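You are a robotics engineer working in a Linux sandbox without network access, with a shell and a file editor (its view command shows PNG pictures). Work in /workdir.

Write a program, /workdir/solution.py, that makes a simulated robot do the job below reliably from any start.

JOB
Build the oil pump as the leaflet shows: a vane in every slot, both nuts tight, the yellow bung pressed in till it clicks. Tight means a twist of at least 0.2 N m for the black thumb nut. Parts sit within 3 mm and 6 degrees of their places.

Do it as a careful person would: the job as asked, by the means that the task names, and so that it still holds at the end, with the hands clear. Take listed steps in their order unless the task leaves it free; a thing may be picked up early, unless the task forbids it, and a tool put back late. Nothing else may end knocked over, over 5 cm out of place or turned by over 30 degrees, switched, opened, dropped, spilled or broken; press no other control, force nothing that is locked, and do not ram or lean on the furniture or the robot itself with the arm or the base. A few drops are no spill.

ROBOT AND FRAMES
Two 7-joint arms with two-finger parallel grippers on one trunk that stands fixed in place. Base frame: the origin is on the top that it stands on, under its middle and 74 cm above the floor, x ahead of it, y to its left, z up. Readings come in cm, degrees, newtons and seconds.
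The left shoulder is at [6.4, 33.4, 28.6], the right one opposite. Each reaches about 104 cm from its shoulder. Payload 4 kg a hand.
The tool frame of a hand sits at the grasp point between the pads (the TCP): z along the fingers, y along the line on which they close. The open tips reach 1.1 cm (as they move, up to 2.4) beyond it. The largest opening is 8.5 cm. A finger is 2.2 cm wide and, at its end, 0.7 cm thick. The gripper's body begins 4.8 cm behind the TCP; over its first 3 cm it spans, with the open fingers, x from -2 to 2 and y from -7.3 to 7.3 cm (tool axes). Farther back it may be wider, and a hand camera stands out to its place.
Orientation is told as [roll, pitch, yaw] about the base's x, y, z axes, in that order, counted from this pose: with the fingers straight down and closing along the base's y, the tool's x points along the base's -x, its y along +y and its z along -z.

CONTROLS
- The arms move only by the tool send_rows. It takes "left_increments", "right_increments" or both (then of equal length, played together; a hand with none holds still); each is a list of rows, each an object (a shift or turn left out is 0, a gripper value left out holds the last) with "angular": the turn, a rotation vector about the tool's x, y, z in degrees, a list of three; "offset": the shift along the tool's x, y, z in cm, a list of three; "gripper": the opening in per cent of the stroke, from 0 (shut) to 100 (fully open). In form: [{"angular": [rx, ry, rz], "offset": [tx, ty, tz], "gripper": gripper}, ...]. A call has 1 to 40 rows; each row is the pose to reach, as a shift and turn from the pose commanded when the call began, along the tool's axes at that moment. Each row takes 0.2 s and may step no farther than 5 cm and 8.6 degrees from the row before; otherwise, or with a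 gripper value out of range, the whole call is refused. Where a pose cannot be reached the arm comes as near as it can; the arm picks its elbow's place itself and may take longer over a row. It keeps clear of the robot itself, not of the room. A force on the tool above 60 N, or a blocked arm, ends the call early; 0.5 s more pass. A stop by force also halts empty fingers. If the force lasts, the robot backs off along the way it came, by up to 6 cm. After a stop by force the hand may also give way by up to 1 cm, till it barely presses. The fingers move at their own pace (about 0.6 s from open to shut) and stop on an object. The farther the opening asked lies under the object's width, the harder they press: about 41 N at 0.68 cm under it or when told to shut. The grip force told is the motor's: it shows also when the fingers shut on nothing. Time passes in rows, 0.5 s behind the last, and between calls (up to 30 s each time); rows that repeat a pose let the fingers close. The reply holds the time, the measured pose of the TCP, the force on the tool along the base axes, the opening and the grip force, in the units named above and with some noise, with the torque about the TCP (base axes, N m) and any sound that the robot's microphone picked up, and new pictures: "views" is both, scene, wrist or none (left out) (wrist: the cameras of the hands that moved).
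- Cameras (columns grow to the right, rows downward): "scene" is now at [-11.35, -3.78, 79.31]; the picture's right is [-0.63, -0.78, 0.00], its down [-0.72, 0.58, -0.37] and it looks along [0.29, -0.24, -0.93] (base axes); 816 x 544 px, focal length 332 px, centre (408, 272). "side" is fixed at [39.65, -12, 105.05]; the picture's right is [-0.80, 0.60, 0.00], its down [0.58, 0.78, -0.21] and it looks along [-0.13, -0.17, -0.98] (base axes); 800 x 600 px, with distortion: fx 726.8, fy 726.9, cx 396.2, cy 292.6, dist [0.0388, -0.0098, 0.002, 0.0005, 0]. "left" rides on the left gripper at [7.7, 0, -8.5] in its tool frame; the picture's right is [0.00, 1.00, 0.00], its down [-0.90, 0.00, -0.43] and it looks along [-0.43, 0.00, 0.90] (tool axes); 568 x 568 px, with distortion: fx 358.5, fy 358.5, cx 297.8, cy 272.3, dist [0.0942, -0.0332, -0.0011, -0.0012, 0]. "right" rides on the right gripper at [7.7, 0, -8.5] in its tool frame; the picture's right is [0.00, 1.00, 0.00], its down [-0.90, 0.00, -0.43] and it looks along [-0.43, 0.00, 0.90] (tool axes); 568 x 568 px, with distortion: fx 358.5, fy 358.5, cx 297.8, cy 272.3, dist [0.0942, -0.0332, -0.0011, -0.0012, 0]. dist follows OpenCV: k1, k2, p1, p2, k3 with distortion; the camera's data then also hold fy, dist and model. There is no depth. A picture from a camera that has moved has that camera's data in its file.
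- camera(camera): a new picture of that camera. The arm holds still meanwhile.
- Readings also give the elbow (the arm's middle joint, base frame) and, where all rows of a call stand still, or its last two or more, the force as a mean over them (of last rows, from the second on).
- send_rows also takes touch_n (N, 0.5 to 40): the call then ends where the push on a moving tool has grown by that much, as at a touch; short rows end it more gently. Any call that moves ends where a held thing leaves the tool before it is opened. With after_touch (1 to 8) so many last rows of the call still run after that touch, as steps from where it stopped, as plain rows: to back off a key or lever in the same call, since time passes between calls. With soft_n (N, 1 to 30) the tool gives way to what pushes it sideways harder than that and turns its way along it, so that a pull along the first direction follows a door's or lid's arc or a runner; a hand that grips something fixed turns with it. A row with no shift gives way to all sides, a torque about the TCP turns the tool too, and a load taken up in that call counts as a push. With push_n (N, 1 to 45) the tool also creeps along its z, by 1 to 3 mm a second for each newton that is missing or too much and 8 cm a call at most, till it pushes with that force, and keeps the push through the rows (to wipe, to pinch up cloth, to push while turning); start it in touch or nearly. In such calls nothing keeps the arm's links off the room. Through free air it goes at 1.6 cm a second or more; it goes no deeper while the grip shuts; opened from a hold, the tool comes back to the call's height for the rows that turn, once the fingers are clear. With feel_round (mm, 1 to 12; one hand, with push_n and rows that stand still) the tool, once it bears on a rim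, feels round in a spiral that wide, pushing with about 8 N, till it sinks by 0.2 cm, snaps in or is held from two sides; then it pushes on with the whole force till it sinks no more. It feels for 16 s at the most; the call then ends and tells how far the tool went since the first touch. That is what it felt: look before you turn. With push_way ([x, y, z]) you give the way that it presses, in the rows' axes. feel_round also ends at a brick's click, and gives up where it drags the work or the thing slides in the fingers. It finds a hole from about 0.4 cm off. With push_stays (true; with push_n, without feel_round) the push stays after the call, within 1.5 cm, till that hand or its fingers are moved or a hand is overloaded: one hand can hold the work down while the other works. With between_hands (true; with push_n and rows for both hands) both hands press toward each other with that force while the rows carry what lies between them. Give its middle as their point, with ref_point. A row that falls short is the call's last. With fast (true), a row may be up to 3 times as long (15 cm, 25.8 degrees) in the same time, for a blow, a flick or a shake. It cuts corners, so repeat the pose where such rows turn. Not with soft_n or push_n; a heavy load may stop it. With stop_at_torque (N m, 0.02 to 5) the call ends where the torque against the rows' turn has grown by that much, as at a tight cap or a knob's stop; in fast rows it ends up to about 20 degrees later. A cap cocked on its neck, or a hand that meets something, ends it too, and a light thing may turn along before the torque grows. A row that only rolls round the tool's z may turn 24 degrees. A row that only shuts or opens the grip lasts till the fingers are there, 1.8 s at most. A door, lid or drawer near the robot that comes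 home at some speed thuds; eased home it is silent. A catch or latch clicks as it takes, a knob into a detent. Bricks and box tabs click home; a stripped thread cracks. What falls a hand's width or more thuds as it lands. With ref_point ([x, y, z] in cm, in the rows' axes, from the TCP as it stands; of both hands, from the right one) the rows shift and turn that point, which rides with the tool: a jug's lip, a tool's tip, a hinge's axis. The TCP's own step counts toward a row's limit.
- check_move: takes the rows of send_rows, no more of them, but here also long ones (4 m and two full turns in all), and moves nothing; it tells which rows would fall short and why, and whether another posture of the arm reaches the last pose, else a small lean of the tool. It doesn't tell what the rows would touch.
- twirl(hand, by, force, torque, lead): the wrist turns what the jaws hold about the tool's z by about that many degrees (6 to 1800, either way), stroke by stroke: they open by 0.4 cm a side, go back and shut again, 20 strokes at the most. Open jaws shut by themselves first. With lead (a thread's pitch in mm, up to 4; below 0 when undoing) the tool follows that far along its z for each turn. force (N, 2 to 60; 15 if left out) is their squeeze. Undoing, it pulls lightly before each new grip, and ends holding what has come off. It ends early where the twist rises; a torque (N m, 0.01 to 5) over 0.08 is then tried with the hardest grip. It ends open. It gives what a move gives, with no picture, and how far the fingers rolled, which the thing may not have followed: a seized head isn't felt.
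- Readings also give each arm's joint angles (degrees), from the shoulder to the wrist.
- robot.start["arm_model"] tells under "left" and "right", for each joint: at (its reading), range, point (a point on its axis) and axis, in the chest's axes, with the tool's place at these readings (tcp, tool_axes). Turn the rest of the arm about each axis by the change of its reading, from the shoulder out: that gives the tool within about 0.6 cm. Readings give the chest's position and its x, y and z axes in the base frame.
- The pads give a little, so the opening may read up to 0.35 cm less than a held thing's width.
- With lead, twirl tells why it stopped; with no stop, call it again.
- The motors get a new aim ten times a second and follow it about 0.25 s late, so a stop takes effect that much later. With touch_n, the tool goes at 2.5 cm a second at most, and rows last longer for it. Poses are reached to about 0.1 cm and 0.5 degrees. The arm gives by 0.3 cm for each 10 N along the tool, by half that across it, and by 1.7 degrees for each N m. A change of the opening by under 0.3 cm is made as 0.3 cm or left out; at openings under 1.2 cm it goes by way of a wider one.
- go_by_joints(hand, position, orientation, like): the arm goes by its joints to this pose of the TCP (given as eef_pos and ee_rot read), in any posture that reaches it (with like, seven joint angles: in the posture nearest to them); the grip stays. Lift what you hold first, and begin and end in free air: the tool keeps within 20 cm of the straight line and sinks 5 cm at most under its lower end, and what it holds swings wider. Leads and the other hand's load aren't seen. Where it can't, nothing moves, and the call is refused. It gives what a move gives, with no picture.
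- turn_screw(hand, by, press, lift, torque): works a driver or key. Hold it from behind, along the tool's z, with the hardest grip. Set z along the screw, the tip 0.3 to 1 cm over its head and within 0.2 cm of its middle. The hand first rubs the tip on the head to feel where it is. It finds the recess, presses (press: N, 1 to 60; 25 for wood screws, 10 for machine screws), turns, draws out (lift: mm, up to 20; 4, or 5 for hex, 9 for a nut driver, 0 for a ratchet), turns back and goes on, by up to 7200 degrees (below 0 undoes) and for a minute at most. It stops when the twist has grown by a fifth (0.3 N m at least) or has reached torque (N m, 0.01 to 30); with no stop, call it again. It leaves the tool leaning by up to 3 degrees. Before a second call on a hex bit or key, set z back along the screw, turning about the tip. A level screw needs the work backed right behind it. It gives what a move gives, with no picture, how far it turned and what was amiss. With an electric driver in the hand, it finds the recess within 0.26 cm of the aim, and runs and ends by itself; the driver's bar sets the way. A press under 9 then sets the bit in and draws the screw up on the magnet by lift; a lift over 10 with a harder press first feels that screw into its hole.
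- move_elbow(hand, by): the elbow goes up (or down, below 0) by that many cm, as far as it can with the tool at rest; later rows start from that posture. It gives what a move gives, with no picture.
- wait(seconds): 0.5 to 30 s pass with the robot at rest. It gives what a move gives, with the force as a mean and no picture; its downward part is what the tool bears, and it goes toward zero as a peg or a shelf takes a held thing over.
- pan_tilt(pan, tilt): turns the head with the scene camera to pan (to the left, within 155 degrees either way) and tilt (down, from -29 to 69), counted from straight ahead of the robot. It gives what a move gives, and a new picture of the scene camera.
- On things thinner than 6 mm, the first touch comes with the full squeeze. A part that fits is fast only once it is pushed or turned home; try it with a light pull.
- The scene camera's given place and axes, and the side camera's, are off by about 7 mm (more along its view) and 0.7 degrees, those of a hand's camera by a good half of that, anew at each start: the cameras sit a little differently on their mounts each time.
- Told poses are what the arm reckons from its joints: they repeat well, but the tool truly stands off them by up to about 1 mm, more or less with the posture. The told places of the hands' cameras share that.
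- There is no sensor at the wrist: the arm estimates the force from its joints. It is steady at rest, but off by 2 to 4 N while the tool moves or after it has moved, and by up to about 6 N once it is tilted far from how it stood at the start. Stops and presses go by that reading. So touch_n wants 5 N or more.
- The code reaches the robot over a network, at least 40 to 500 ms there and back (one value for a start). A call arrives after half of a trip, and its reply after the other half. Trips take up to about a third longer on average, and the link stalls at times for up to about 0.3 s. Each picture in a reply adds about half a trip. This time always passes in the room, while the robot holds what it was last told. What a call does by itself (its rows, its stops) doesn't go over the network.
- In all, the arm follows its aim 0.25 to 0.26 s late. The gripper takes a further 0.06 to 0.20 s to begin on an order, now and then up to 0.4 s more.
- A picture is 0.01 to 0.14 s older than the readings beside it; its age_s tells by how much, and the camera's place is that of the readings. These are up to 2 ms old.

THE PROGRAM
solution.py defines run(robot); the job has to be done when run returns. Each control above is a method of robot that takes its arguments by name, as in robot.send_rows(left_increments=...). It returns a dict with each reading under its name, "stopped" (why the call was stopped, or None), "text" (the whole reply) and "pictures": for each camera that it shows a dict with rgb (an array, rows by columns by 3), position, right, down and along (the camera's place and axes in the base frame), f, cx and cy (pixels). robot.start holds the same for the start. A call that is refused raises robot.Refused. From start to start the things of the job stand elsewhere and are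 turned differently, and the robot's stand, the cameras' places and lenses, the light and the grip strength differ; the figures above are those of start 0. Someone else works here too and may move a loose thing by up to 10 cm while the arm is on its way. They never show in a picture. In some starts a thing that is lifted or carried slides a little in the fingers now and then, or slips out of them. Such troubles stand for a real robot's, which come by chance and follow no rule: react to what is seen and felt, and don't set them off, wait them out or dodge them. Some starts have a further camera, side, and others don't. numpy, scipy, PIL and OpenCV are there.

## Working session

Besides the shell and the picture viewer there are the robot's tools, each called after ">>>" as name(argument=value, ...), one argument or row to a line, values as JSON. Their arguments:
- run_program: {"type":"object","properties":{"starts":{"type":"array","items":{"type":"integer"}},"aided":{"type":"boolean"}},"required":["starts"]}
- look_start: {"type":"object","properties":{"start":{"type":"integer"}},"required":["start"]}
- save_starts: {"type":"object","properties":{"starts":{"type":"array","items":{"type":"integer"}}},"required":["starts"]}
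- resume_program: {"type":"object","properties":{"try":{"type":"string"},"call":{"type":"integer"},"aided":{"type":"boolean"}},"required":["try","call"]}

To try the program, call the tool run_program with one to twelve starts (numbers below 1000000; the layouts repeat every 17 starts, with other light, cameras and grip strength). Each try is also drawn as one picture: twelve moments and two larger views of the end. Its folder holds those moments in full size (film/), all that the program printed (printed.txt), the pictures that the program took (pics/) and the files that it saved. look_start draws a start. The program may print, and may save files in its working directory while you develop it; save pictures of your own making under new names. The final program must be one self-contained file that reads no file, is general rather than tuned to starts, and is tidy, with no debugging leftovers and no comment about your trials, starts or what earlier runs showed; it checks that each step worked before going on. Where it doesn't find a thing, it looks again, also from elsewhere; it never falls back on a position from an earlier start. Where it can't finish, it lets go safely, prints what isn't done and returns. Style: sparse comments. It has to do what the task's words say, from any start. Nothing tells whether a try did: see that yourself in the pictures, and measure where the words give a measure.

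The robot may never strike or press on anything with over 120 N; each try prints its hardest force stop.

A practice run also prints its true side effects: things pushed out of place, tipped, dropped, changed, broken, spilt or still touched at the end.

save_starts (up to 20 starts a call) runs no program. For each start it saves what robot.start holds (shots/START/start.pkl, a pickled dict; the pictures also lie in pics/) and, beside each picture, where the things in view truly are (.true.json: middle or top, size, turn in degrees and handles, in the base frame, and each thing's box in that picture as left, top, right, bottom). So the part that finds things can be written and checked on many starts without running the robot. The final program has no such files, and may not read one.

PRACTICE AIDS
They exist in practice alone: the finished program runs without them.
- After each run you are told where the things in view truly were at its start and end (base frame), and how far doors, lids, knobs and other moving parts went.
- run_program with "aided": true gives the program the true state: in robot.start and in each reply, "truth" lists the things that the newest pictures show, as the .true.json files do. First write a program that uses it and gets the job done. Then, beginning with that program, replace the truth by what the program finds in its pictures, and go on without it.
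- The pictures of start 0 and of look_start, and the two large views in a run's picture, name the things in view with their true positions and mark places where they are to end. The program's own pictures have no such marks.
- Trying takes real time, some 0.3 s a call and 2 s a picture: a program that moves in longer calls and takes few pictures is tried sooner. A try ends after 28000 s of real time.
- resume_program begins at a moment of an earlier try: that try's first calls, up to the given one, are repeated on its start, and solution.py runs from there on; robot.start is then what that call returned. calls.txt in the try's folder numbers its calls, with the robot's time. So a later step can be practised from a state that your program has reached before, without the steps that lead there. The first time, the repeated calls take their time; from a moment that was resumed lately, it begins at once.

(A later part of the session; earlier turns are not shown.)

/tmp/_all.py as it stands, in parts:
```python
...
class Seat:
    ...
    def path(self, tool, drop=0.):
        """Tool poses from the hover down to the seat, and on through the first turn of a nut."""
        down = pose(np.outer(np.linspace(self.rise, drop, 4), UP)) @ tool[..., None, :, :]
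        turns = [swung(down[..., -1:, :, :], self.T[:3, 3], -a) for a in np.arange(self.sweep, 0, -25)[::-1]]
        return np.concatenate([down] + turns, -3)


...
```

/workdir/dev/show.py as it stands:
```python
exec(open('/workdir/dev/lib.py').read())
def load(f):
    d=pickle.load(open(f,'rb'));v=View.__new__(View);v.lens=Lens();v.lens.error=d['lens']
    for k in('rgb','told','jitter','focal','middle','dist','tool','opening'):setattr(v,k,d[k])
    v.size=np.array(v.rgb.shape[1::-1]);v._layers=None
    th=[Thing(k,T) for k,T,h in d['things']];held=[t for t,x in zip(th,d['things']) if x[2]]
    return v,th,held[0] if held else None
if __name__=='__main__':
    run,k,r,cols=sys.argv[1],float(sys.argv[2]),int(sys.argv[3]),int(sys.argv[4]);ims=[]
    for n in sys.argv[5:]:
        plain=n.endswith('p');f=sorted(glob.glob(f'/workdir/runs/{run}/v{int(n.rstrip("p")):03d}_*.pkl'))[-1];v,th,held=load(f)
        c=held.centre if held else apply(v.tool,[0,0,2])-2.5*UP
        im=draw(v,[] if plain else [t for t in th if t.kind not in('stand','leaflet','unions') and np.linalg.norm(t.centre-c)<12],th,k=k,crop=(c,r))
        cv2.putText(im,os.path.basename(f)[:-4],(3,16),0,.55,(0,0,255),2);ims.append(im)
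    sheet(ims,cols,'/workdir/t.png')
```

```bash
cd /workdir; cat src/c_shapes.py src/d_vision.py
```

```text
class Solid:
    """A convex body: its face planes, and points along its edges with the faces that meet there."""

    def __init__(self, corners, step=0.25):
        hull = spatial.ConvexHull(corners)
        self.corners = hull.points[hull.vertices]
        self.planes = np.unique(hull.equations.round(4), axis=0)
        self.low, self.high = self.corners.min(0), self.corners.max(0)
        self.centre = (self.low + self.high) / 2
        self.radius = np.linalg.norm(self.corners - self.centre, axis=1).max()
        edges = []
        for i, k in zip(*np.nonzero(hull.neighbors > np.arange(len(hull.neighbors))[:, None])):
            n1, n2 = hull.equations[i, :3], hull.equations[hull.neighbors[i, k], :3]
            if n1 @ n2 < 0.9995:
                edges.append(edge(*hull.points[np.delete(hull.simplices[i], k)], n1, n2, step))
        self.edges = np.vstack(edges)

    def distance(self, points):
        return (points @ self.planes[:, :3].T + self.planes[:, 3]).max(-1)

    def hides(self, eye, points):
        start = self.planes[:, :3] @ eye + self.planes[:, 3] + 0.01
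        rate = (points - eye) @ self.planes[:, :3].T
        t = -start / np.where(abs(rate) < 1e-9, 1e-9, rate)
        enter, leave = np.where(rate < 0, t, 0).max(1), np.where(rate >= 0, t, 1).min(1)
        return (np.minimum(leave, 1) - enter) * np.linalg.norm(points - eye, axis=1) > 0.02


def edge(a, b, n1, n2, step=0.25):
    """Rows of point, direction, two face normals, length and whether the edge shows as a crease."""
    length = np.linalg.norm(b - a)
    n = max(1, round(length / step))
    crease = n1 is n2 or n1 @ n2 < 0.3 or (n1 @ n2 < 0.8 and min(abs(n1[2]), abs(n2[2])) < 0.1 < n1[2] + n2[2])
    rest = np.concatenate([(b - a) / length, n1, n2, [length / n, crease]])
    return np.hstack([a + np.outer((np.arange(n) + 0.5) / n, b - a), np.tile(rest, (n, 1))])


def mark(outline, z, face=1, closed=True):
    points, normal = np.c_[outline, np.full(len(outline), z)], UP * face
    ends = zip(points, np.roll(points, -1, 0)) if closed else zip(points, points[1:])
    return np.vstack([edge(a, b, normal, normal) for a, b in ends])


def circle(r, centre=(0, 0), n=24, start=0., end=360.):
    a = np.radians(np.linspace(start, end, n, endpoint=end - start < 360))
    return np.c_[np.cos(a), np.sin(a)] * r + centre


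def rounded(length, width, r, centre=(0, 0)):
    signs = (1, 1), (-1, 1), (-1, -1), (1, -1)
    return np.vstack([circle(r, (sx * (length / 2 - r), sy * (width / 2 - r)), 5, 90 * i, 90 * i + 90)
                      for i, (sx, sy) in enumerate(signs)]) + centre


def spun(points, angle):
    return points @ about(2, angle)[:2, :2].T


def prism(outline, low, high, bevel=0., step=0.25):
    side = unit(np.roll(outline, -1, 0) - outline) @ [[0, -1], [1, 0]]
    out = side + np.roll(side, 1, 0)
    inset = outline - bevel * out / (out * side).sum(1, keepdims=True)
    rings = (inset, low), (outline, low + bevel), (outline, high - bevel), (inset, high)
    return Solid(np.vstack([np.c_[xy, np.full(len(xy), z)] for xy, z in rings]), step)


def box(low, high, T=np.eye(4), step=0.25):
    return Solid(apply(T, list(itertools.product(*zip(low, high)))), step)


def rod(a, b, r, step=2.):
    along = unit(np.subtract(b, a))
    u = unit(np.cross(along, [0.3, 0.9, 0.1]))
    rim = circle(r, n=16) @ [u, np.cross(along, u)]
    return Solid(np.vstack([rim + a, rim + b]), step)


class Shape:
    """A thing's solids, the marks on its faces, and spots that show its colour."""

    def __init__(self, solids, marks=(), spots=(), core=()):
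        edges = np.vstack([s.edges for s in solids])
        for solid in core:
            edges = edges[solid.distance(edges[:, :3] * (1, 1, 0) + solid.centre) > -0.01]
        self.edges = np.vstack([edges, *marks])
        self.solids, self.spots = [*solids, *core], np.array(spots, float).reshape(-1, 3)
        self.corners = np.vstack([s.corners for s in solids])
        self.low, self.high = self.corners.min(0), self.corners.max(0)
        self.centre = (self.low + self.high) / 2
        self.radius = np.linalg.norm(self.corners - self.centre, axis=1).max()
        points = np.vstack([self.corners, self.edges[:, :3]])
        self.cloud = points[np.unique((points / 0.3).round(), axis=0, return_index=True)[1]]


STUD = 4.0
DECK = 2.8
STUD_TOP = 8.38
SHAFT_TOP = 6.75
PIN_TOP = 1.9
RACK_FLOOR = 0.6
RACK_TOP = 1.4
RACK_PITCH = 4.2
SLOT = 1.53
THREAD = 0.125
D = dict(cz=1.72, hc=0.63, bl=14, bw=8.4, br=0.7, bz=0.8, bb=0.1, tl=10.8, tw=6.2, tr=0.8, tz=2.8, tb=0.12, sr=0.39, st=8.38, sb=0.09, ht=6.75, hr=0.46, hb=0.15, hx=6.2, hy=3.4, hh=0.55, hz=1.18, fx=2.12, fw=2.69, fr=1.09, pb=0, ph=0.53, pc=0.73, ki=1.39, ko=1.82, ka=26, kb=62, rb=0, ra=2.53, rw=2.19, rh=0.52, ct=1.32, cb=0.1, cr=1.39, ch=0.51, cc=0.53, rr=2.0, sw=0.3, si=0.9, rx=0.63, vl=0.53, vt=0.25, vh=2.3, vb=0.03, nr=1.29, nh=1.5, nl=0.48, nc=0.8, ni=0.47, gr=0.98, gs=0.48, gz=0.96, gb=0, kl=12.62, kw=3.6, kz=1.4, kx=5.65, kh=0.28)


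def flange():
    tip = circle(D['fr'], (STUD, 0), 9, -56, 56)
    half = np.vstack([[[D['fx'], -D['fw']]], tip, [[D['fx'], D['fw']]]])
    return np.vstack([half, -half])


def on_faces(outlines, height):
    return [mark(o, z, face) for o in outlines for z, face in ((height, 1), (0, -1))]


def make_shapes():
    d = type('D', (), D)
    both = -1, 1
    cheeks = [(sx * x, sy * y) for x, y in ((2.9, 0.9), (2.3, 1.9), (3.2, 1.3)) for sx in both for sy in both]
    kidney = np.vstack([circle(d.ko, n=6, start=d.ka, end=d.kb), circle(d.ki, n=6, start=d.kb, end=d.ka)])
    kidneys = [mark(arc * (sx, sy), 0.6, closed=False) for arc in (kidney[:6], kidney[6:]) for sx in both for sy in both]
    edge_angle = np.degrees(np.arcsin(d.sw / d.rr))
    lobe = np.vstack([[[d.si, d.sw]], circle(d.rr, n=7, start=edge_angle, end=60 - edge_angle),
                      spun(np.array([[d.si, -d.sw]]), 60)])
    slot_end = np.array([[d.si, -d.sw], [d.si, d.sw]])
    six = range(0, 360, 60)

    def at(points, z):
        return np.c_[points, np.full(len(points), z)]

    def eyes(r):
        return [circle(r, (s * STUD, 0), 16) for s in both]

    def bolt(r, x, y, low, high):
        return prism(circle(r, (x, y), 6), low, high)

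    return {
        'body': Shape(
            [prism(rounded(d.bl, d.bw, d.br), 0, d.bz, d.bb), prism(rounded(d.tl, d.tw, d.tr), d.bz, d.tz, d.tb),
             prism(circle(d.hc, n=16), d.tz, d.tz + 0.6), prism(circle(0.577, n=6, start=30, end=390), d.tz + 0.6, d.tz + 3),
             prism(circle(d.hr, n=16), d.tz + 2.7, d.ht, d.hb)]
            + [prism(circle(d.sr, (s * STUD, 0), 16), d.tz - 0.3, d.st, d.sb) for s in both]
            + [bolt(d.hh, sx * d.hx, sy * d.hy, d.bz, d.hz) for sx in both for sy in both],
            [mark(o, d.st) for o in eyes(d.sr - d.sb)] + [mark(circle(d.hr - d.hb, n=16), d.ht)],
            at(np.array(cheeks) * 1.4, d.tz)),
        'unions': Shape([rod((s * 3.4, -3.1, 1.75), (s * 3.4, -5.1, 1.75), 0.6, 0.25) for s in both],
                        spots=[(s * 3.4, y, 2.37) for s in both for y in (-3.9, -4.3, -4.7)]),
        'plate': Shape([prism(flange(), 0, 0.6, d.pb)], on_faces(eyes(d.ph) + [circle(d.pc)], 0.6) + kidneys,
                       at(cheeks, 0.6)),
        'ring': Shape([prism(flange(), 0, 2.4, d.rb)], on_faces(eyes(d.rh) + [circle((d.ra, d.rw), n=48)], 2.4),
                      at(cheeks, 2.4)),
        'cover': Shape([prism(flange(), 0, d.ct, d.cb), prism(circle(d.cr), d.ct - 0.3, d.cz, 0.05)],
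                       on_faces(eyes(d.ch), d.ct) + [mark(circle(d.cc), d.cz)], at(cheeks, d.ct)),
        'rotor': Shape([prism(spun(lobe, a), 0, 2.4) for a in six],
                       on_faces([circle(d.rx, n=6, start=30, end=390)], 2.4)
                       + [mark(spun(slot_end, a), 2.4, closed=False) for a in six],
                       at(circle(1.5, n=6, start=30, end=390), 2.4),
                       [prism(circle(d.si / 0.866, n=6, start=30, end=390), 0, 2.4)]),
        'vane': Shape([prism(np.array([[1, 1], [-1, 1], [-1, -1], [1, -1]]) * (d.vl, d.vt), 0, d.vh, step=0.12)],
                      spots=[(x, 0, z) for x in (-0.2, 0, 0.2) for z in (1.7, 2, 2.2)]),
        'nut': Shape([prism(circle(d.nr, n=32), d.nl, d.nh), prism(circle(d.nc), 0, d.nl)], on_faces([circle(d.ni, n=16)], d.nh),
                     np.vstack([at(circle(0.85, n=8), d.nh), at(circle(1.05, n=8), d.nl), at(circle(d.nr + 0.02, n=8), 1)])),
        'bung': Shape([prism(circle(d.gr), d.gz, 2, d.gb), prism(circle(d.gs, n=16), 0, d.gz)],
                      spots=np.vstack([at(circle(0.5, n=6), 2), at(circle(d.gr + 0.02, n=8), 1.5), at(circle(0.3, n=3), 0)])),
        'rack': Shape([prism(rounded(d.kl, d.kw, 0.3), 0, d.kz)] + [bolt(d.kh, s * d.kx, 0, d.kz, d.kz + 0.2) for s in both],
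                      spots=at([(x, y) for x in (-2.1, 2.1) for y in (-1, 0, 1)], d.kz)),
        'block': Shape([prism(rounded(4.8, 3.6, 0.3), 0, 1.4)], [mark(circle(0.6), 1.4)],
                       at([(x, y) for x in (-1.2, 1.2) for y in (-1.1, 1.1)], 1.4)),
        'stand': Shape([prism(rounded(6, 9, 0.2), 0, 0.8), prism(circle(1., n=12), 0.8, PIN_TOP)]),
        'leaflet': Shape([Solid([(s * 21, y, z) for s in both for y, z in ((-9.65, 0), (5.8, 26.5), (9.65, 0))], 1.)],
                         spots=[(x, -9.68 + 0.583 * z, z) for x, z in zip(*pairs((-20.3, 20.3), range(1, 26, 3)))]
                         + [(x, -9.4, 0.5) for x in range(-18, 19, 3)]),
        'print': Shape([box((-21, -9.65, 0), (21, 5.8, 26.5), step=9)],
                       spots=[(x, -9.7 + 0.583 * z, z) for x, z in zip(*pairs(range(-19, 20, 2), np.arange(1, 23, 1.5)))]),
    }


SHAPES = make_shapes()


def tip_reach(opening):
    """How far the finger tips reach beyond the TCP."""
    return np.sqrt(5.72 ** 2 - (opening / 2 - 0.55) ** 2) - 3.32


class Hand:
    """The gripper at one opening, as boxes in the tool frame."""
    known = {}

    def __init__(self, opening):
        y, tip = opening / 2, tip_reach(opening)
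        crank = np.array([5.4 + 0.11 * opening, -6.3 - 0.27 * opening])
        boxes = []

        def link(a, b, half_x, r):
            a, b = np.array(a), np.array(b)
            R = about(0, np.degrees(np.arctan2(b[1] - a[1], b[0] - a[0])))
            boxes.append((pose([0, *(a + b) / 2], R), [half_x, np.linalg.norm(b - a) / 2 + 0.7 * r, r]))

        def block(x0, x1, y0, y1, z0, z1):
            boxes.append((pose([(x0 + x1) / 2, (y0 + y1) / 2, (z0 + z1) / 2]), [(x1 - x0) / 2, abs(y1 - y0) / 2, (z1 - z0) / 2]))

        for s in (1, -1):
            block(-1.1, 1.1, s * y, s * (y + 0.65), tip - 3.75, tip)
        for s in (1, -1):
            block(-1.1, 1.1, s * (y + 0.5), s * (y + 1.25), tip - 4.3, tip - 0.7)
            link((s * (y + 0.7), tip - 4.45), (s * 1.3, -7.7), 1.95, 0.65)
            link((s * (y + 0.8), tip - 4.5), (s * (y + 2.6), tip - 5.1), 1.35, 0.6)
            link((s * (y + 2.55), tip - 5.1), (s * crank[0], crank[1]), 1.35, 0.65)
            link((s * crank[0], crank[1]), (s * 3, -8.4), 0.8, 0.6)
        block(-2, 2, -2.2, 2.2, -7, -4.8)
        block(-2, 2, -3.8, 3.8, -9.5, -6.5)
        block(-3.6, 3.6, -3.6, 3.6, -24, -9.3)
        block(-5.8, -3.6, -1.7, 1.7, -12.5, -8.2)
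        block(3.6, 8.3, -4.7, 4.7, -16.2, -13.8)
        boxes.append((pose([8.15, 0, -9.75], about(1, -25.6)), [1.55, 1.4, 1.25]))
        self.poses, self.half = np.array([b[0] for b in boxes]), np.array([b[1] for b in boxes])
        self.solids = [box(-h, h, T, 1.) for T, h in zip(self.poses, self.half)]
        points = np.vstack([np.vstack([s.corners, s.edges[:, :3]]) for s in self.solids])
        self.cloud = points[np.unique((points / 0.5).round(), axis=0, return_index=True)[1]]
        self.pads = Shape([box(-h, h, T) for T, h in zip(self.poses[:2], self.half[:2])])
        self.front = Shape(self.solids[:14])

    @classmethod
    def at(cls, opening):
        key = round(float(np.clip(opening, 0, 8.5)) * 20)
        if key not in cls.known:
            cls.known[key] = cls(key / 20)
        return cls.known[key]


def box_distance(poses, half, points):
    """Distance of each point (columns) from each box (rows)."""
    over = abs((points - poses[:, None, :3, 3]) @ poses[:, :3, :3]) - half[:, None]
    return np.linalg.norm(np.maximum(over, 0), axis=2) + np.minimum(over.max(2), 0)


def line_distance(points, a, b):
    along = b - a
    share = np.clip(((points - a) * along).sum(-1) / (along * along).sum(-1), 0, 1)
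    return np.linalg.norm(points - a - share[..., None] * along, axis=-1)


class Thing:
    def __init__(self, kind, T, shape=None):
        self.kind, self.T, self.score = kind, T, 0.
        self.shape = shape or SHAPES[kind]

    @property
    def centre(self):
        return apply(self.T, self.shape.centre)

    def distance(self, points, within=3.):
        """How near the nearest of these points comes."""
        points, least = apply(inv(self.T), points), within
        points = points[((points > self.shape.low - within) & (points < self.shape.high + within)).all(1)]
        for solid in self.shape.solids if len(points) else ():
            near = points[((points > solid.low - least) & (points < solid.high + least)).all(1)]
            if len(near):
                least = min(least, solid.distance(near).min())
        return least

    def clearance(self, other, within=3.):
        if np.linalg.norm(self.centre - other.centre) > self.shape.radius + other.shape.radius + within:
            return within
        return min(self.distance(apply(other.T, other.shape.cloud), within),
                   other.distance(apply(self.T, self.shape.cloud), within))


MOUNT = pose([7.7, 0, -8.5], about(1, -25.6) @ about(2, 90))


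class Lens:
    """How a camera truly sits against its told place."""

    def __init__(self):
        self.error = np.zeros(6)


def nudge(six):
    return pose(six[:3], turn(six[3:]))


class View:
    def __init__(self, picture, lens, tool, opening):
        self.lens, self.tool, self.opening = lens, tool, opening
        u, _, v = np.linalg.svd(np.array([picture['right'], picture['down'], picture['along']], float).T)
        self.told = pose(picture['position'], u @ v)
        self.jitter = np.zeros(6)
        self.focal = np.array([picture['f'], picture.get('fy', picture['f'])], float)
        self.middle = np.array([picture['cx'], picture['cy']], float)
        self.dist = np.array(picture.get('dist', np.zeros(5)), float)
        self.rgb = np.ascontiguousarray(picture['rgb'][..., :3])
        self.size = np.array(self.rgb.shape[1::-1])
        self._layers = None

    @property
    def T(self):
        return self.told @ nudge(self.lens.error + self.jitter)

    @property
    def layers(self):
        """The smoothed picture and its two slopes."""
        if self._layers is None:
            image = cv2.GaussianBlur(self.rgb.astype(np.float32), (0, 0), 0.7)
            self._layers = (image, cv2.Sobel(image, -1, 1, 0) / 8, cv2.Sobel(image, -1, 0, 1) / 8)
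        return self._layers

    def project(self, points):
        c = apply(inv(self.T), points)
        x, y = np.moveaxis(np.clip(c[..., :2] / np.maximum(c[..., 2:], 1e-3), -1.5, 1.5), -1, 0)
        k1, k2, p1, p2, k3 = self.dist
        r = x * x + y * y
        s = np.minimum(r, 2)
        k = 1 + s * (k1 + s * (k2 + s * k3))
        bent = [x * k + 2 * p1 * x * y + p2 * (r + 2 * x * x), y * k + 2 * p2 * x * y + p1 * (r + 2 * y * y)]
        return np.stack(bent, -1) * self.focal + self.middle

    def inside(self, uv, margin=4):
        return ((uv > margin) & (uv < self.size - 1 - margin)).all(-1)

    def sample(self, uv, layer=0):
        maps = np.ascontiguousarray(uv, np.float32).reshape(len(uv), -1, 2)
        return cv2.remap(self.layers[layer], maps, None, cv2.INTER_LINEAR,
                         borderMode=cv2.BORDER_REPLICATE).reshape(uv.shape[:-1] + (3,))

    def hand(self):
        return [Thing('hand', self.tool, Hand.at(self.opening).front)]

    def sees(self, points, things):
        """Which points lie in the picture with nothing in front of them."""
        seen = self.inside(self.project(points))
        return seen & ~hidden(self.T[:3, 3], points, things, seen)

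    def mask(self, things):
        """Where the picture shows none of these things."""
        free = np.ones(self.rgb.shape[:2], np.uint8)
        for thing in things:
            for solid in thing.shape.solids:
                points = apply(thing.T, np.vstack([solid.corners, solid.edges[:, :3]]))
                points = points[apply(inv(self.T), points)[:, 2] > 0.5]
                if len(points) > 2:
                    cv2.fillConvexPoly(free, cv2.convexHull(self.project(points).astype(np.int32)), 0)
        return cv2.erode(free, np.ones((7, 7), np.uint8))


def hidden(eye, points, things, among=None):
    out = np.zeros(len(points), bool)
    index = np.arange(len(points)) if among is None else np.flatnonzero(among)
    rays = unit(points - eye)

    def passing(index, centre, radius):
        to = centre - eye
        return index[to @ to - np.maximum(rays[index] @ to, 0) ** 2 < radius ** 2]

    for thing in things:
        near = passing(index, thing.centre, thing.shape.radius)
        if len(near):
            back = inv(thing.T)
            for solid in thing.shape.solids:
                i = passing(near[~out[near]], apply(thing.T, solid.centre), solid.radius)
                if len(i):
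                    out[i] = solid.hides(apply(back, eye), apply(back, points[i]))
    return out


def facing_edges(thing, eye):
    e = thing.shape.edges
    to_eye = unit(apply(inv(thing.T), eye) - e[:, :3])
    a, b = (e[:, 6:9] * to_eye).sum(1), (e[:, 9:12] * to_eye).sum(1)
    return e[((a > 0) != (b > 0)) | ((e[:, 13] > 0) & (np.minimum(a, b) > 0.1))]


class Trace:
    """The edges of one thing that a view can show, and where the picture has them."""

    def __init__(self, view, thing, others=()):
        self.view, self.thing = view, thing
        eye = view.T[:3, 3]
        e = facing_edges(thing, eye)
        points = apply(thing.T, e[:, :3])
        seen = view.sees(points, [thing] + [t for t in others if t is not thing])
        if thing.kind != 'pads' and seen.any():
            for side in ((0, 0.08, 0), (0.08, -0.05, 0), (-0.08, -0.05, 0)):
                seen &= ~hidden(eye, points + view.T[:3, :3] @ side, view.hand(), seen)
        self.edges = e[seen]
        self.update()
        self.share = np.minimum(self.stretch * self.edges[:, 12] / 4, 1)
        self.target, self.weight = self.uv, 0 * self.share

    def update(self):
        self.points = apply(self.thing.T, self.edges[:, :3])
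        self.uv = self.view.project(self.points)
        along = self.view.project(self.points + 0.01 * self.edges[:, 3:6] @ self.thing.T[:3, :3].T) - self.uv
        self.stretch = np.linalg.norm(along, axis=1) / 0.01
        self.normal = unit(along) @ [[0, 1], [-1, 0]]

    def strength(self, uv):
        """How clearly the picture has an edge that runs the right way at these places."""
        gx, gy = self.view.sample(uv, 1), self.view.sample(uv, 2)
        nx, ny = self.normal[:, 0, None, None], self.normal[:, 1, None, None]
        across, along = np.linalg.norm(gx * nx + gy * ny, axis=2), np.linalg.norm(gx * ny - gy * nx, axis=2)
        return np.maximum(across - 0.7 * along, 0)

    def match(self, reach):
        if not len(self.edges):
            return
        self.update()
        offsets = np.arange(-np.ceil(reach * 2) - 1, np.ceil(reach * 2) + 2) / 2
        s = self.strength(self.uv[:, None] + offsets[:, None] * self.normal[:, None])
        peak = (s[:, 1:-1] >= s[:, :-2]) & (s[:, 1:-1] > s[:, 2:])
        clear = s[:, 1:-1] ** 2 / (s[:, 1:-1] ** 2 + 36)
        rank = peak * clear * s[:, 1:-1] ** 0.3 * np.exp(-(offsets[1:-1] / reach) ** 2)
        row, i = np.arange(len(s)), rank.argmax(1)
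        left, mid, right = s[row, i], s[row, i + 1], s[row, i + 2]
        offset = offsets[i + 1] + 0.25 * np.clip((left - right) / np.minimum(left - 2 * mid + right, -1e-6), -1, 1)
        self.target = self.uv + offset[:, None] * self.normal
        self.weight = self.share * (peak * clear)[row, i]

    def misses(self):
        self.update()
        return ((self.uv - self.target) * self.normal).sum(1)

    def pull(self):
        """How each miss changes as its point moves along the base axes."""
        T = self.view.T
        c = apply(inv(T), self.points)
        g = self.normal * self.view.focal / c[:, 2:]
        return np.c_[g, -(g * c[:, :2]).sum(1) / c[:, 2]] @ T[:3, :3].T

    def agreement(self):
        self.match(2)
        return (self.weight * np.exp(-(self.misses() / 1.3) ** 2)).sum(), self.share.sum()


def levers(points, pull, T):
    """How the misses change with shifts and turns of a frame, along its own axes."""
    R = T[:3, :3]
    return np.hstack([pull @ R, np.radians(np.cross(points - T[:3, 3], pull)) @ R])


ON_TABLE = (3, 3, 0.03, 0.05, 0.05, 30)


def refine(traces, freedom, reaches=(5, 3, 2, 1.5), axes=None, prior=None):
    """Moves things, lenses and views till model and picture edges meet.

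    freedom maps each of them to the spread of its three shifts and turns; things move along the given axes.
    """
    axes = np.eye(3) if axes is None else axes
    keys = list(freedom)
    slot = {key: slice(6 * i, 6 * i + 6) for i, key in enumerate(keys)}
    stiffness = 1 / np.concatenate([np.array(freedom[k], float) for k in keys]) ** 2
    moved = np.concatenate([k.error if isinstance(k, Lens) else k.jitter if isinstance(k, View) else np.zeros(6)
                            for k in keys])
    traces = [t for t in traces if len(t.edges)]
    H = np.diag(stiffness)
    for reach in reaches:
        if reach:
            for trace in traces:
                trace.match(reach)
        for _ in range(3):
            H, g = np.diag(stiffness), stiffness * moved
            for trace in traces:
                miss, pull = trace.misses(), trace.pull()
                weight = trace.weight / (1 + (miss / (0.4 * (reach or 20))) ** 2) ** 2
                camera = -levers(trace.points, pull, trace.view.T)
                blocks = [(slot[k], J) for k, J in (
                    (trace.thing, levers(trace.points, pull, pose(trace.thing.centre, axes))),
                    (trace.view, camera), (trace.view.lens, camera)) if k in slot]
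                for i, A in blocks:
                    g[i] += A.T @ (weight * miss)
                    for j, B in blocks:
                        H[i, j] += A.T @ (weight[:, None] * B)
            step = -np.linalg.solve(H, g)
            moved += step
            for key in keys:
                d = step[slot[key]]
                if isinstance(key, Lens):
                    key.error = key.error + d
                elif isinstance(key, View):
                    key.jitter = key.jitter + d
                else:
                    frame = pose(key.centre, axes)
                    key.T = frame @ nudge(d) @ inv(frame) @ key.T
    spread = np.sqrt(np.diag(np.linalg.inv(H)))
    return {key: spread[slot[key]] for key in keys}


def agreement(traces):
    """The share of the expected edges that the pictures show."""
    found, expected = np.sum([t.agreement() for t in traces if len(t.edges)] + [(0, 2)], axis=0)
    return found / expected


def lock_on(traces, thing, moves):
    """Puts the thing at the one of many moves (poses in the base frame) that suits the pictures best."""
    score = np.zeros(len(moves))
    for trace in traces:
        if len(trace.edges):
            trace.update()
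            uv = trace.view.project(apply(moves, trace.points)).swapaxes(0, 1)
            s = trace.strength(uv) * trace.view.inside(uv)
            score += trace.share @ (s / (s + 6))
    thing.T = moves[score.argmax()] @ thing.T


def slides(centre, reach, step, turns=(0,)):
    x, y, a = pairs(*[np.arange(-reach, reach + 1e-6, step)] * 2, turns)
    return pose(np.c_[x, y, 0 * x] + centre, about(2, a)) @ pose(-centre)


def shades(views, points, others):
    """The colours that the views show at these points."""
    seen = [(view, points[view.sees(points, [*others, *view.hand()])]) for view in views]
    return np.vstack([np.zeros((0, 3))] + [view.sample(view.project(p)) for view, p in seen if len(p)])


def colour(views, thing, others=()):
    """The thing's typical colour in these views, or None."""
    found = shades(views, apply(thing.T, thing.shape.spots), [t for t in (thing, *others) if t.kind != 'vane'])
    return np.median(found, axis=0) if len(found) else None
```

```bash
cd /workdir; cat dev/tail.py; cat dev/lg.sh dev/rs.sh dev/mk.sh; grep -n "^def \|^class \|^[A-Z_]* =" src/a_geom.py src/b_kin.py; sed -n '/^class Trouble/,/^def /p' src/a_geom.py
```

```text
# ---- development hooks ----
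import pickle, time, traceback, os
np.set_printoptions(precision=2, suppress=True, linewidth=220)
_LOG = open('log.txt', 'w')
_S = {'n': 0, 'calls': 0, 'job': None}


def log(*a):
    j = _S['job']
    print(f"[{_S['calls']} {j.cell.now['time']:.0f}]" if j else '', *a, file=_LOG, flush=True)


def six(A, B):
    return np.concatenate([A[:3, 3] - B[:3, 3], turn_of(A[:3, :3] @ B[:3, :3].T)])


def hook(cls, name, after=None, before=None):
    if not hasattr(cls, name):
        return
    f = getattr(cls, name)

    def g(self, *a, **k):
        pre = before(self, *a, **k) if before else None
        try:
            r = f(self, *a, **k)
        except Trouble as e:
            if isinstance(e, Lost) and name == 'call':
                log('   lost at', e.part.centre, a[0], self.opening, self.cell.now['stopped'], [l for l in self.cell.now['text'].split('\n') if l.startswith('heard')])
            if not getattr(e, 'logged', 0) and not isinstance(e, Refusal):
                log('!!', name, type(e).__name__, str(e)[:70], *([(np.array(k.get('like')) - self.q).round()] if isinstance(e, Refusal) else [])); e.logged = 1
            raise
        if after:
            after(self, r, pre, *a, **k)
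        return r
    setattr(cls, name, g)


def _called(self, r, pre, control, *a, **k):
    now = self.cell.now
    snd = [l[:110] for l in now['text'].split('\n') if not l.startswith(('left_', 'right_', 'chest', 'time', 'left joints', 'right joints', 'stopped', 'head pan', 'stops so far'))]
    if (r and 'changed by as much' not in r) or snd:
        log('   call', control, 'stopped:', (r or '')[:130], snd, 'F', self.read('wrist_force'), 'M', self.read('wrist_torque'))


def _count(self, *a, **k):
    _S['calls'] += 1


def _looked(self, v, pre):
    _S['n'] += 1
    _S['view'] = v
    v.n = _S['n']
    v.truth = _S.get('truth')


def truly(part):
    t = _S.get('truth')
    if not t:
        return ''
    t = [x for x in (t['things'] if isinstance(t, dict) else t) if part.kind in x['name']]
    x = min(t, key=lambda x: np.linalg.norm(x['centre'] - part.centre), default=None)
    return f"TRUE {x['centre'] - part.centre} tilt {x.get('tilt')} vs {tilt_of(part.T):.0f} yaw {wrap(x['yaw'] - yaw_of(part.T), 90):.0f}" if x else 'TRUE none'


def snap(tag, v=None):
    v, j = v or _S['view'], _S['job']
    pickle.dump(dict(rgb=v.rgb, told=v.told, jitter=v.jitter, lens=v.lens.error, focal=v.focal, middle=v.middle, dist=v.dist, tool=v.tool, opening=v.opening,
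                     truth=_S.get('truth') if v is _S['view'] else v.truth, things=[(t.kind, t.T, t is j.arm.held) for t in j.cell.things]), open(f'v{v.n:03d}_{tag}.pkl', 'wb'))


hook(Arm, 'call', _called, _count)
hook(Arm, 'look', _looked, _count)
hook(Arm, 'travel')
hook(Arm, 'move', lambda s, r, p, T, *a, **k: _S.setdefault('errs', []).append(six(s.T, T)[:3].round(3)))
hook(Arm, 'settle', lambda s, r, p, T, *a: log('   settle', p, *_S['errs'], six(s.T, T)[3:]), lambda s, T, *a: _S.update(errs=[]) or six(s.T, T)[:3])
hook(Arm, 'register', lambda s, r, p, v, *a: log('   register', six(s.T, p)), lambda s, *a: s.T)
hook(Bench, 'find_pump', lambda s, r, p: log('pump', s.body.T[:3, 3], s.arm.lens.error, [(t.T[:2, 3], round(t.score, 2)) for t in s.cell.all('leaflet')]))
hook(Bench, 'study_pump', lambda s, r, p: log('study', s.body.T[:3, 3], round(yaw_of(s.body.T), 2), s.arm.lens.error, s.cell.all('unions')[0].centre))
hook(Bench, 'seek', lambda s, r, p, v, kind, *a: log(' seek', kind, [(t.centre.round(1), round(tilt_of(t.T)), round(t.score, 2)) for t in r]))
hook(Bench, 'confirm', lambda s, r, p, part, v: (log('  confirm', v.n, part.kind, r, round(part.score, 2), six(part.T, p)), snap('confirm')), lambda s, part, v: part.T)
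hook(Job, 'plan', lambda s, w, p, part, seats: log('plan', part.kind, 'final' if w.put.seat in seats else 'STOP', f'cost {w.cost:.1f} lean {np.degrees(np.arcsin(w.tool[2, 0])):.0f} drop {w.put.drop:.2f} open {w.opening:.2f} cpu {time.process_time() - p:.0f}'), lambda *a: time.process_time())
hook(Job, 'fetch', lambda s, w, p, part, *a: log('  held', part.kind, s.arm.opening, s.arm.read('finger_force'), six(s.arm.hold, inv(w.grip))))
hook(Job, 'measure_hold', lambda s, r, p, v: (log('  hold', v.n, round(s.arm.held.score, 2), six(s.arm.hold, p), truly(s.arm.held)), snap('hold')), lambda s, v: s.arm.hold)
hook(Job, 'lower', lambda s, r, p, *a: log('  lower', round(r, 2), s.arm.read('wrist_force')))
hook(Job, 'shows', lambda s, r, p, part, v: (log('  sight', v.n, part.kind, r, round(part.score, 2), six(part.T, p), 'z', round(part.T[2, 3] - s.cell.level, 2)), snap('sight', v)), lambda s, part, *a: part.T)
hook(Job, 'recover', None, lambda s, t: log('** recover', t))
hook(Job, 'set_down', lambda s, r, p: log('  set down'))
hook(Bench, 'close_views', lambda s, r, p, *a: [snap('close', v) for v in r])
hook(Bench, 'sweep', lambda s, r, p, *a: s.body and [snap('sweep', v) for v in r])
hook(Job, 'press', lambda s, r, p, *a: log('  press', r))
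hook(Job, 'start_nut')
hook(Job, 'tighten', lambda s, r, p, *a: log('  tight', s.arm.read('finger_force')))
hook(Planner, 'strokes', lambda s, w, p, *a: log('  strokes', w.sweep, round(np.degrees(np.arcsin(w.tool[2, 0]))), w.q))
hook(Job, '__init__', lambda s, r, p, robot: _S.update(job=s))


class _P(pickle.Pickler):
    def persistent_id(self, o):
        if isinstance(o, type) and globals().get(o.__name__) is o:
            return 'class', o.__name__
        if isinstance(o, Face):
            return 'none', 0
        if o is _S['job'].cell.robot:
            return 'robot', 0
        if o is _S['job'].cell.now:
            return 'now', 0
        if isinstance(o, Shape):
            for k, v in SHAPES.items():
                if v is o:
                    return 'shape', k


def checkpoint(j, *a, **k):
    for v in j.overview:
        v._layers = None
    _P(open(f'state{_S["calls"]:04d}.pkl', 'wb')).dump((j, _S['calls'], _S['n']))
    log('== checkpoint', _S['calls'], *[x for x in a if isinstance(x, str)])


hook(Job, 'add', None, checkpoint)
_run = run


def _resume(robot, path):
    class U(pickle.Unpickler):
        def persistent_load(self, p):
            return {'class': globals().get(p[1]), 'none': None, 'robot': robot, 'now': robot.start, 'shape': SHAPES.get(p[1])}[p[0]]
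    j, _S['calls'], _S['n'] = U(open(path, 'rb')).load()
    _S['job'] = j
    globals().get('experiment', Job.assemble)(j)


def run(robot):
    camera = robot.camera

    def kept(**k):
        r = camera(**k)
        _S['truth'] = r.get('truth')
        return r
    robot.camera = kept
    try:
        if 'RESUME' in globals():
            _resume(robot, RESUME)
        else:
            _run(robot)
    except Exception:
        log(traceback.format_exc())
        print('EXC', traceback.format_exc().splitlines()[-1])
    log('end cpu', round(time.process_time()), 'fitted', len(_S['job'].fitted))
#!/bin/bash
# lg.sh RUN [from-pattern] [width] [drop-pattern]
grep -v '^  \|^Trace\|^$' /workdir/runs/$1/log.txt | sed -n "/${2:-study}/,\$p" | grep -v "${4:-settle\|register}" | sed 's/np.float64//g;s/array//g;s/  */ /g;s/\[ /[/g;s/ \]/]/g;s/-0\. /0 /g;s/0\. /0 /g;s/-0\.\]/0]/g;s/ 0\./ ./g;s/-0\./-./g;s/^\[\([0-9]*\) [0-9]*\]/\1/' | cut -c1-${3:-170}
#!/bin/bash
# rs.sh RUN STATE [extra]: builds a resuming solution and tells the call number
cd /workdir
t=$(grep "checkpoint $2 " runs/$1/log.txt | sed 's/^\[[0-9]* \([0-9.]*\)\].*/\1/')
echo "RESUME = '/workdir/runs/$1/state$(printf %04d $2).pkl'" > dev/x.py
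dev/mk.sh dev/tail.py dev/x.py $3
awk -v t=$t '{d=$2-t; if(d<0)d=-d; if(d<0.6)print}' runs/$1/calls.txt
#!/bin/bash
# builds solution.py from src plus optional extra files
cd /workdir
python3 - "$@" <<'PY'
import sys,glob
parts=[open(f).read().strip('\n') for f in sorted(glob.glob('src/*.py'))+sys.argv[1:]]
open('solution.py','w').write('\n\n\n'.join(parts)+'\n')
PY
python3 -c "import ast;ast.parse(open('solution.py').read())" && wc -l solution.py
src/a_geom.py:14:UP = np.array([0., 0., 1.])
src/a_geom.py:15:DOWN = np.diag([-1., 1., -1.])
src/a_geom.py:18:class Trouble(Exception):
src/a_geom.py:22:class Refusal(Trouble):
src/a_geom.py:26:class Lost(Trouble):
src/a_geom.py:34:def unit(v):
src/a_geom.py:39:def about(axis, angle):
src/a_geom.py:51:def turn(vector):
src/a_geom.py:55:def turn_of(R):
src/a_geom.py:59:def pose(p=(0, 0, 0), R=np.eye(3)):
src/a_geom.py:66:def flat(x, y, z=0., yaw=0.):
src/a_geom.py:70:def inv(T):
src/a_geom.py:75:def apply(T, points):
src/a_geom.py:80:def shifted(T, d):
src/a_geom.py:86:def swung(T, centre, angle):
src/a_geom.py:91:def gap(A, B):
src/a_geom.py:95:def between(A, B, share):
src/a_geom.py:100:def wrap(a, period=360.):
src/a_geom.py:104:def heading(v):
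src/a_geom.py:108:def yaw_of(T):
src/a_geom.py:112:def tilt_of(T):
src/a_geom.py:116:def leaning(toward, lean):
src/a_geom.py:121:def pairs(*values):
src/b_kin.py:1:class Chain:
class Trouble(Exception):
    """A step didn't work; it may be tried again."""


class Refusal(Trouble):
    """The robot wouldn't make a move."""


class Lost(Trouble):
    """A part has left the fingers, or isn't where it was last seen."""

    def __init__(self, part, how):
        super().__init__(f'the {part.kind} {how}')
        self.part = part


def unit(v):
```

```bash
cd /workdir; cat dev/t12.py dev/x4.py; cat dev/t11.py; python3 -c "
import json
d=json.load(open('shots/3/pics/000_side.true.json')) if __import__('os').path.exists('shots/3/pics/000_side.true.json') else None
print(d if d is None else [(t.get('name'),) for t in (d if isinstance(d,list) else d.get('things',[]))])"; ls shots/3 shots/3/pics
```

```text
exec(open('/workdir/dev/show.py').read().split("if __name__")[0])
np.set_printoptions(precision=2)
def posts():
    rods=[rod(np.array([6.4,s*33.4,0]),np.array([6.4,s*33.4,32]),4.9) for s in(1,-1)]+[rod((0,0,0),(0,0,10),5.),rod((7,0,9),(-10,0,9),3.),rod((0,0,9),(-13,0,75),2.2)]
    return Thing('posts',np.eye(4),Shape(rods))
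def groups(run):
    fs=sorted(glob.glob(run+'/v*_close.pkl'));out=[]
    for f in fs:
        n=int(os.path.basename(f)[1:4])
        if out and n==out[-1][-1][0]+1: out[-1].append((n,f))
        else: out.append([(n,f)])
    return out
if __name__=='__main__':
  ims=[];kind=sys.argv[1]
  for run in [r for a in sys.argv[2:] for r in sorted(glob.glob(f'/workdir/runs/{a}'))]:
    for g in groups(run):
        L=[load(f) for n,f in g];views=[l[0] for l in L];th=L[-1][1];others=th+[posts()];body=[t for t in th if t.kind=='body'][0]
        A=sum(np.eye(3)-np.outer(v.T[:3,2],v.T[:3,2]) for v in views)
        c=np.mean([v.T[:3,3]-v.T[:3,2]*v.T[2,3]/v.T[2,2] for v in views],0)
        wood=np.median(shades(views,c+np.c_[circle(9),np.zeros(24)],others),0)
        t0=time.time();r=spot(views,kind,c,15,body,wood,others)
        tr=pickle.load(open(g[-1][1],'rb')).get('truth');tr=[x for x in (tr['things'] if isinstance(tr,dict) else tr) if kind in x['name'] and all(np.linalg.norm(x['centre']-t.centre)>.7 for t in th if t.kind==kind)] if tr else []
        print(run[-11:],[n for n,f in g],f'{time.time()-t0:.0f}s',[(t.centre.round(1).tolist(),round(tilt_of(t.T)),round(float(t.score),2)) for t in r[:3]],'TRUE',[(x['centre'],x.get('tilt')) for x in tr])
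        for v in views[:2]:
            p=likeness(v,kind,wood);ims.append(cv2.resize(np.where((p>0)[...,None],v.rgb[...,::-1]//2+np.array([0,0,127],np.uint8),v.rgb[...,::-1]),(300,300),interpolation=cv2.INTER_AREA))
  sheet(ims[:20],5,'/workdir/t.png')
def rep(j, tag):
    a = j.arm
    log(tag, 'z', a.T[2, 3].round(3), 'err', six(a.T, a.goal), 'F', a.read('wrist_force'), 'M', a.read('wrist_torque'), 'op', a.opening,
        [l for l in j.cell.now['text'].split('\n') if not l.startswith(('left_', 'right_', 'chest', 'time', 'head pan', 'left joints'))])


def truth(j, tag):
    r = j.cell.robot.camera(camera=j.arm.side)
    t = r['truth']
    t = t['things'] if isinstance(t, dict) else t
    log(tag, [(x['centre'], x.get('tilt'), x['foot_top_z']) for x in t if 'bung' in x['name'] and x['centre'][2] > 5])


def experiment(j):
    arm = j.arm
    way = j.fit('bung')
    j.way = way
    checkpoint(j, 'held')
    rep(j, 'lowered')
    truth(j, 'held')
    log('pad floor', pad_floor(arm.T, 2.), 'hold', inv(arm.hold)[:3, 3])
    for k in range(12):
        T = shifted(arm.goal, -0.1 * UP)
        arm.play([T] * 3)
        rep(j, f'step {k}')
        truth(j, '')
        if 'snap' in arm.heard():
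            break
    arm.look(); snap('pushed')
    bung = j.release(way)
    bung.T = way.part
    arm.fingers(5)
    j.sight(bung)
    truth(j, '')
# coverage of the planner: whole layouts ("L k...") or random drops ("D kind n k...")
exec(open('/workdir/dev/t7.py').read().split("if __name__")[0])
def setup(k):
    f=Fake(k);j=Job(f);cell=j.cell;cell.things=world(k);j.body=cell.all('body')[0]
    j.arm,far=cell.arms if j.body.T[1,3]>0 else cell.arms[::-1]
    j.park(far);j.planner=Planner(j.arm);j.wood=np.ones(3)
    globals()['shades']=lambda v,p,o:np.ones((len(p),3))
    return j
def chain(j,part,seats):
    out=[];t0=time.time()
    for _ in range(4):
        try:w=j.plan(part,seats)
        except Trouble:
            other,=[a for a in j.cell.arms if a is not j.arm];j.park(j.arm);t1=time.time()
            st=j.stops(part,[np.eye(3)] if tilt_of(part.T)<30 else FALLEN[part.kind]);w=Planner(other).carry(part,st)
            return None,'+'.join(out)+f'NONE {t1-t0:.0f}s other: {w and (round(w.cost,1),w.width,w.put.part[:2,3])}'
        out.append(f'w{w.width:.1f}c{w.cost:.0f}');part.T=w.put.part
        if w.put.seat in seats: return w,'+'.join(out)+f' {time.time()-t0:.0f}s'
    return None,'+'.join(out)+'LOOP'
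def advance(j,upto):
    for kind in ORDER[:upto]:
        if j.loose(kind): p=j.loose(kind)[0]
        else: p=Thing(kind,np.eye(4));j.cell.things.append(p)
        p.T=j.seats(kind)[0].T;j.fitted.append(p)
if __name__=='__main__':
  if sys.argv[1]=='L':
    for k in map(int,sys.argv[2:]):
        j=setup(k);out=[]
        for kind in ORDER:
            if not j.loose(kind): advance1=Thing(kind,j.seats(kind)[0].T);j.fitted.append(advance1);j.cell.things.append(advance1);continue
            part=j.loose(kind)[0];at=part.T[:2,3].copy();seats=j.seats(kind);w,msg=chain(j,part,seats)
            if not w: part.T=seats[0].T
            if not w or '+' in msg or w.cost>7: out.append(f'{kind} {at} {msg}')
            j.fitted.append(part)
        print(k,'; '.join(out),flush=True)
  else:
    kind,n=sys.argv[2],int(sys.argv[3]);tot=bad=0
    for k in map(int,sys.argv[4:]):
        rng=np.random.default_rng(k);j=setup(k);advance(j,ORDER.index(kind))
        if not j.loose(kind): continue
        part=j.loose(kind)[0];src=[t.centre for t in j.loose(kind)];seats=j.seats(kind);out=[]
        for i in range(n):
            R=([np.eye(3)]+FALLEN[kind])[rng.choice(len(FALLEN[kind])+1,p=np.r_[.5,np.ones(len(FALLEN[kind]))/len(FALLEN[kind])*.5])]
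            while True:
                s=rng.uniform();p=src[rng.integers(len(src))]*(1-s)+j.body.centre*s+rng.normal(0,4,3)
                part.T=flat(*p[:2],0,rng.uniform(0,360))@resting(kind,R,0)
                if min(part.clearance(t) for t in j.others(part))>0.02 and np.linalg.norm(part.T[:3,3]-j.arm.foot)>9: break
            near=min(j.others(part),key=part.clearance);c=part.clearance(near);T0=part.T
            w,msg=chain(j,part,seats);tot+=1;bad+=not w
            if not w or '-v' in os.environ.get('V',''): print(k,T0[:2,3],'tilt',round(tilt_of(T0)),'h',round(SHAPES[kind].corners.dot(T0[2,:3]).max()+T0[2,3],1),near.kind,round(c,1),'foot',round(np.linalg.norm(T0[:3,3]-j.arm.foot)),msg,flush=True)
    print('failed',bad,'of',tot)
[('port plate',), ('port plate',), ('pump rotor',), ('cam ring',), ('pump vane',), ('pump vane',), ('pump vane',), ('pump vane',), ('pump vane',), ('pump vane',), ('pump cover',), ('black thumb nut',), ('black thumb nut',), ('priming bung',), ('pen pot',), ('pump leaflet',)]
shots/3:
pics
start.pkl

shots/3/pics:
000_left.json
000_left.png
000_left.true.json
000_right.json
000_right.png
000_right.true.json
000_scene.json
000_scene.png
000_scene.true.json
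000_side.json
000_side.png
000_side.true.json
```

```bash
cd /workdir; python3 - <<'E'
import json,glob
for k in range(17):
    seen={}
    for f in glob.glob(f'shots/{k}/pics/*.true.json'):
        d=json.load(open(f)); d=d if isinstance(d,list) else d.get('things',[])
        for t in d:
            if t['name'] in('pen pot','pump leaflet') : seen[t['name']]=(t['centre'],t.get('size'))
    print(k,seen)
d=json.load(open('shots/3/pics/000_side.true.json'))
d=d if isinstance(d,list) else d.get('things',[])
print([t for t in d if t['name'] in('pen pot','pump vane')][-2:])
E
python3 dev/show2.py 2>&1 | tail -3; cat dev/show2.py | head -40
```

```text
0 {}
1 {'pump leaflet': ([-11.8, -43.6, 13.3], [42.0, 19.3, 26.5])}
2 {'pen pot': ([52.0, 13.0, 4.9], [8.0, 8.0, 9.8])}
3 {'pen pot': ([52.0, 13.0, 4.9], [8.0, 8.0, 9.8]), 'pump leaflet': ([40.7, 60.6, 13.3], [42.0, 19.3, 26.5])}
4 {}
5 {}
6 {'pen pot': ([52.0, 13.0, 4.9], [8.0, 8.0, 9.8])}
7 {}
8 {}
9 {'pump leaflet': ([46.0, 56.6, 13.3], [42.0, 19.3, 26.5]), 'pen pot': ([52.0, 13.0, 4.9], [8.0, 8.0, 9.8])}
10 {'pen pot': ([52.0, 13.0, 4.9], [8.0, 8.0, 9.8])}
11 {'pen pot': ([52.0, 13.0, 4.9], [8.0, 8.0, 9.8]), 'pump leaflet': ([42.9, 52.0, 13.3], [42.0, 19.3, 26.5])}
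12 {}
13 {'pen pot': ([52.0, 13.0, 4.9], [8.0, 8.0, 9.8])}
14 {}
15 {}
16 {}
[{'name': 'pump vane', 'centre': [24.0, 21.8, 1.8], 'size': [1.1, 0.5, 2.3], 'yaw': 0.0, 'tilt': 0, 'foot_top_z': [0.6, 2.9], 'box': [176, 302, 185, 311]}, {'name': 'pen pot', 'centre': [52.0, 13.0, 4.9], 'size': [8.0, 8.0, 9.8], 'yaw': -90.0, 'tilt': 0, 'foot_top_z': [0.0, 9.8], 'box': [-18, 436, 49, 477]}]
    k,r,cols=float(sys.argv[1]),int(sys.argv[2]),int(sys.argv[3]);ims=[]
                   ~~~~~~~~^^^
IndexError: list index out of range
exec(open('/workdir/dev/show.py').read().split("if __name__")[0])
k,r,cols=float(sys.argv[1]),int(sys.argv[2]),int(sys.argv[3]);ims=[]
for a in sys.argv[4:]:
    run,ns=a.split(':')
    run=glob.glob(f'/workdir/runs/{run.replace("_","_start")}')[0]
    for n in ns.split(','):
        plain=n.endswith('p');f=sorted(glob.glob(f'{run}/v{int(n.rstrip("p")):03d}_*.pkl'))[-1];v,th,held=load(f)
        c=apply(v.tool,[0,0,1.5]) if held else apply(v.tool,[0,0,2])-2.5*UP
        im=draw(v,[] if plain else [t for t in th if t.kind not in('stand','leaflet','unions') and np.linalg.norm(t.centre-c)<12],th,k=k,crop=(c,r))
        cv2.putText(im,a.split(':')[0][4:]+' '+os.path.basename(f)[1:-4],(3,16),0,.5,(0,0,255),2);ims.append(im)
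sheet(ims,cols,'/workdir/t.png')
```

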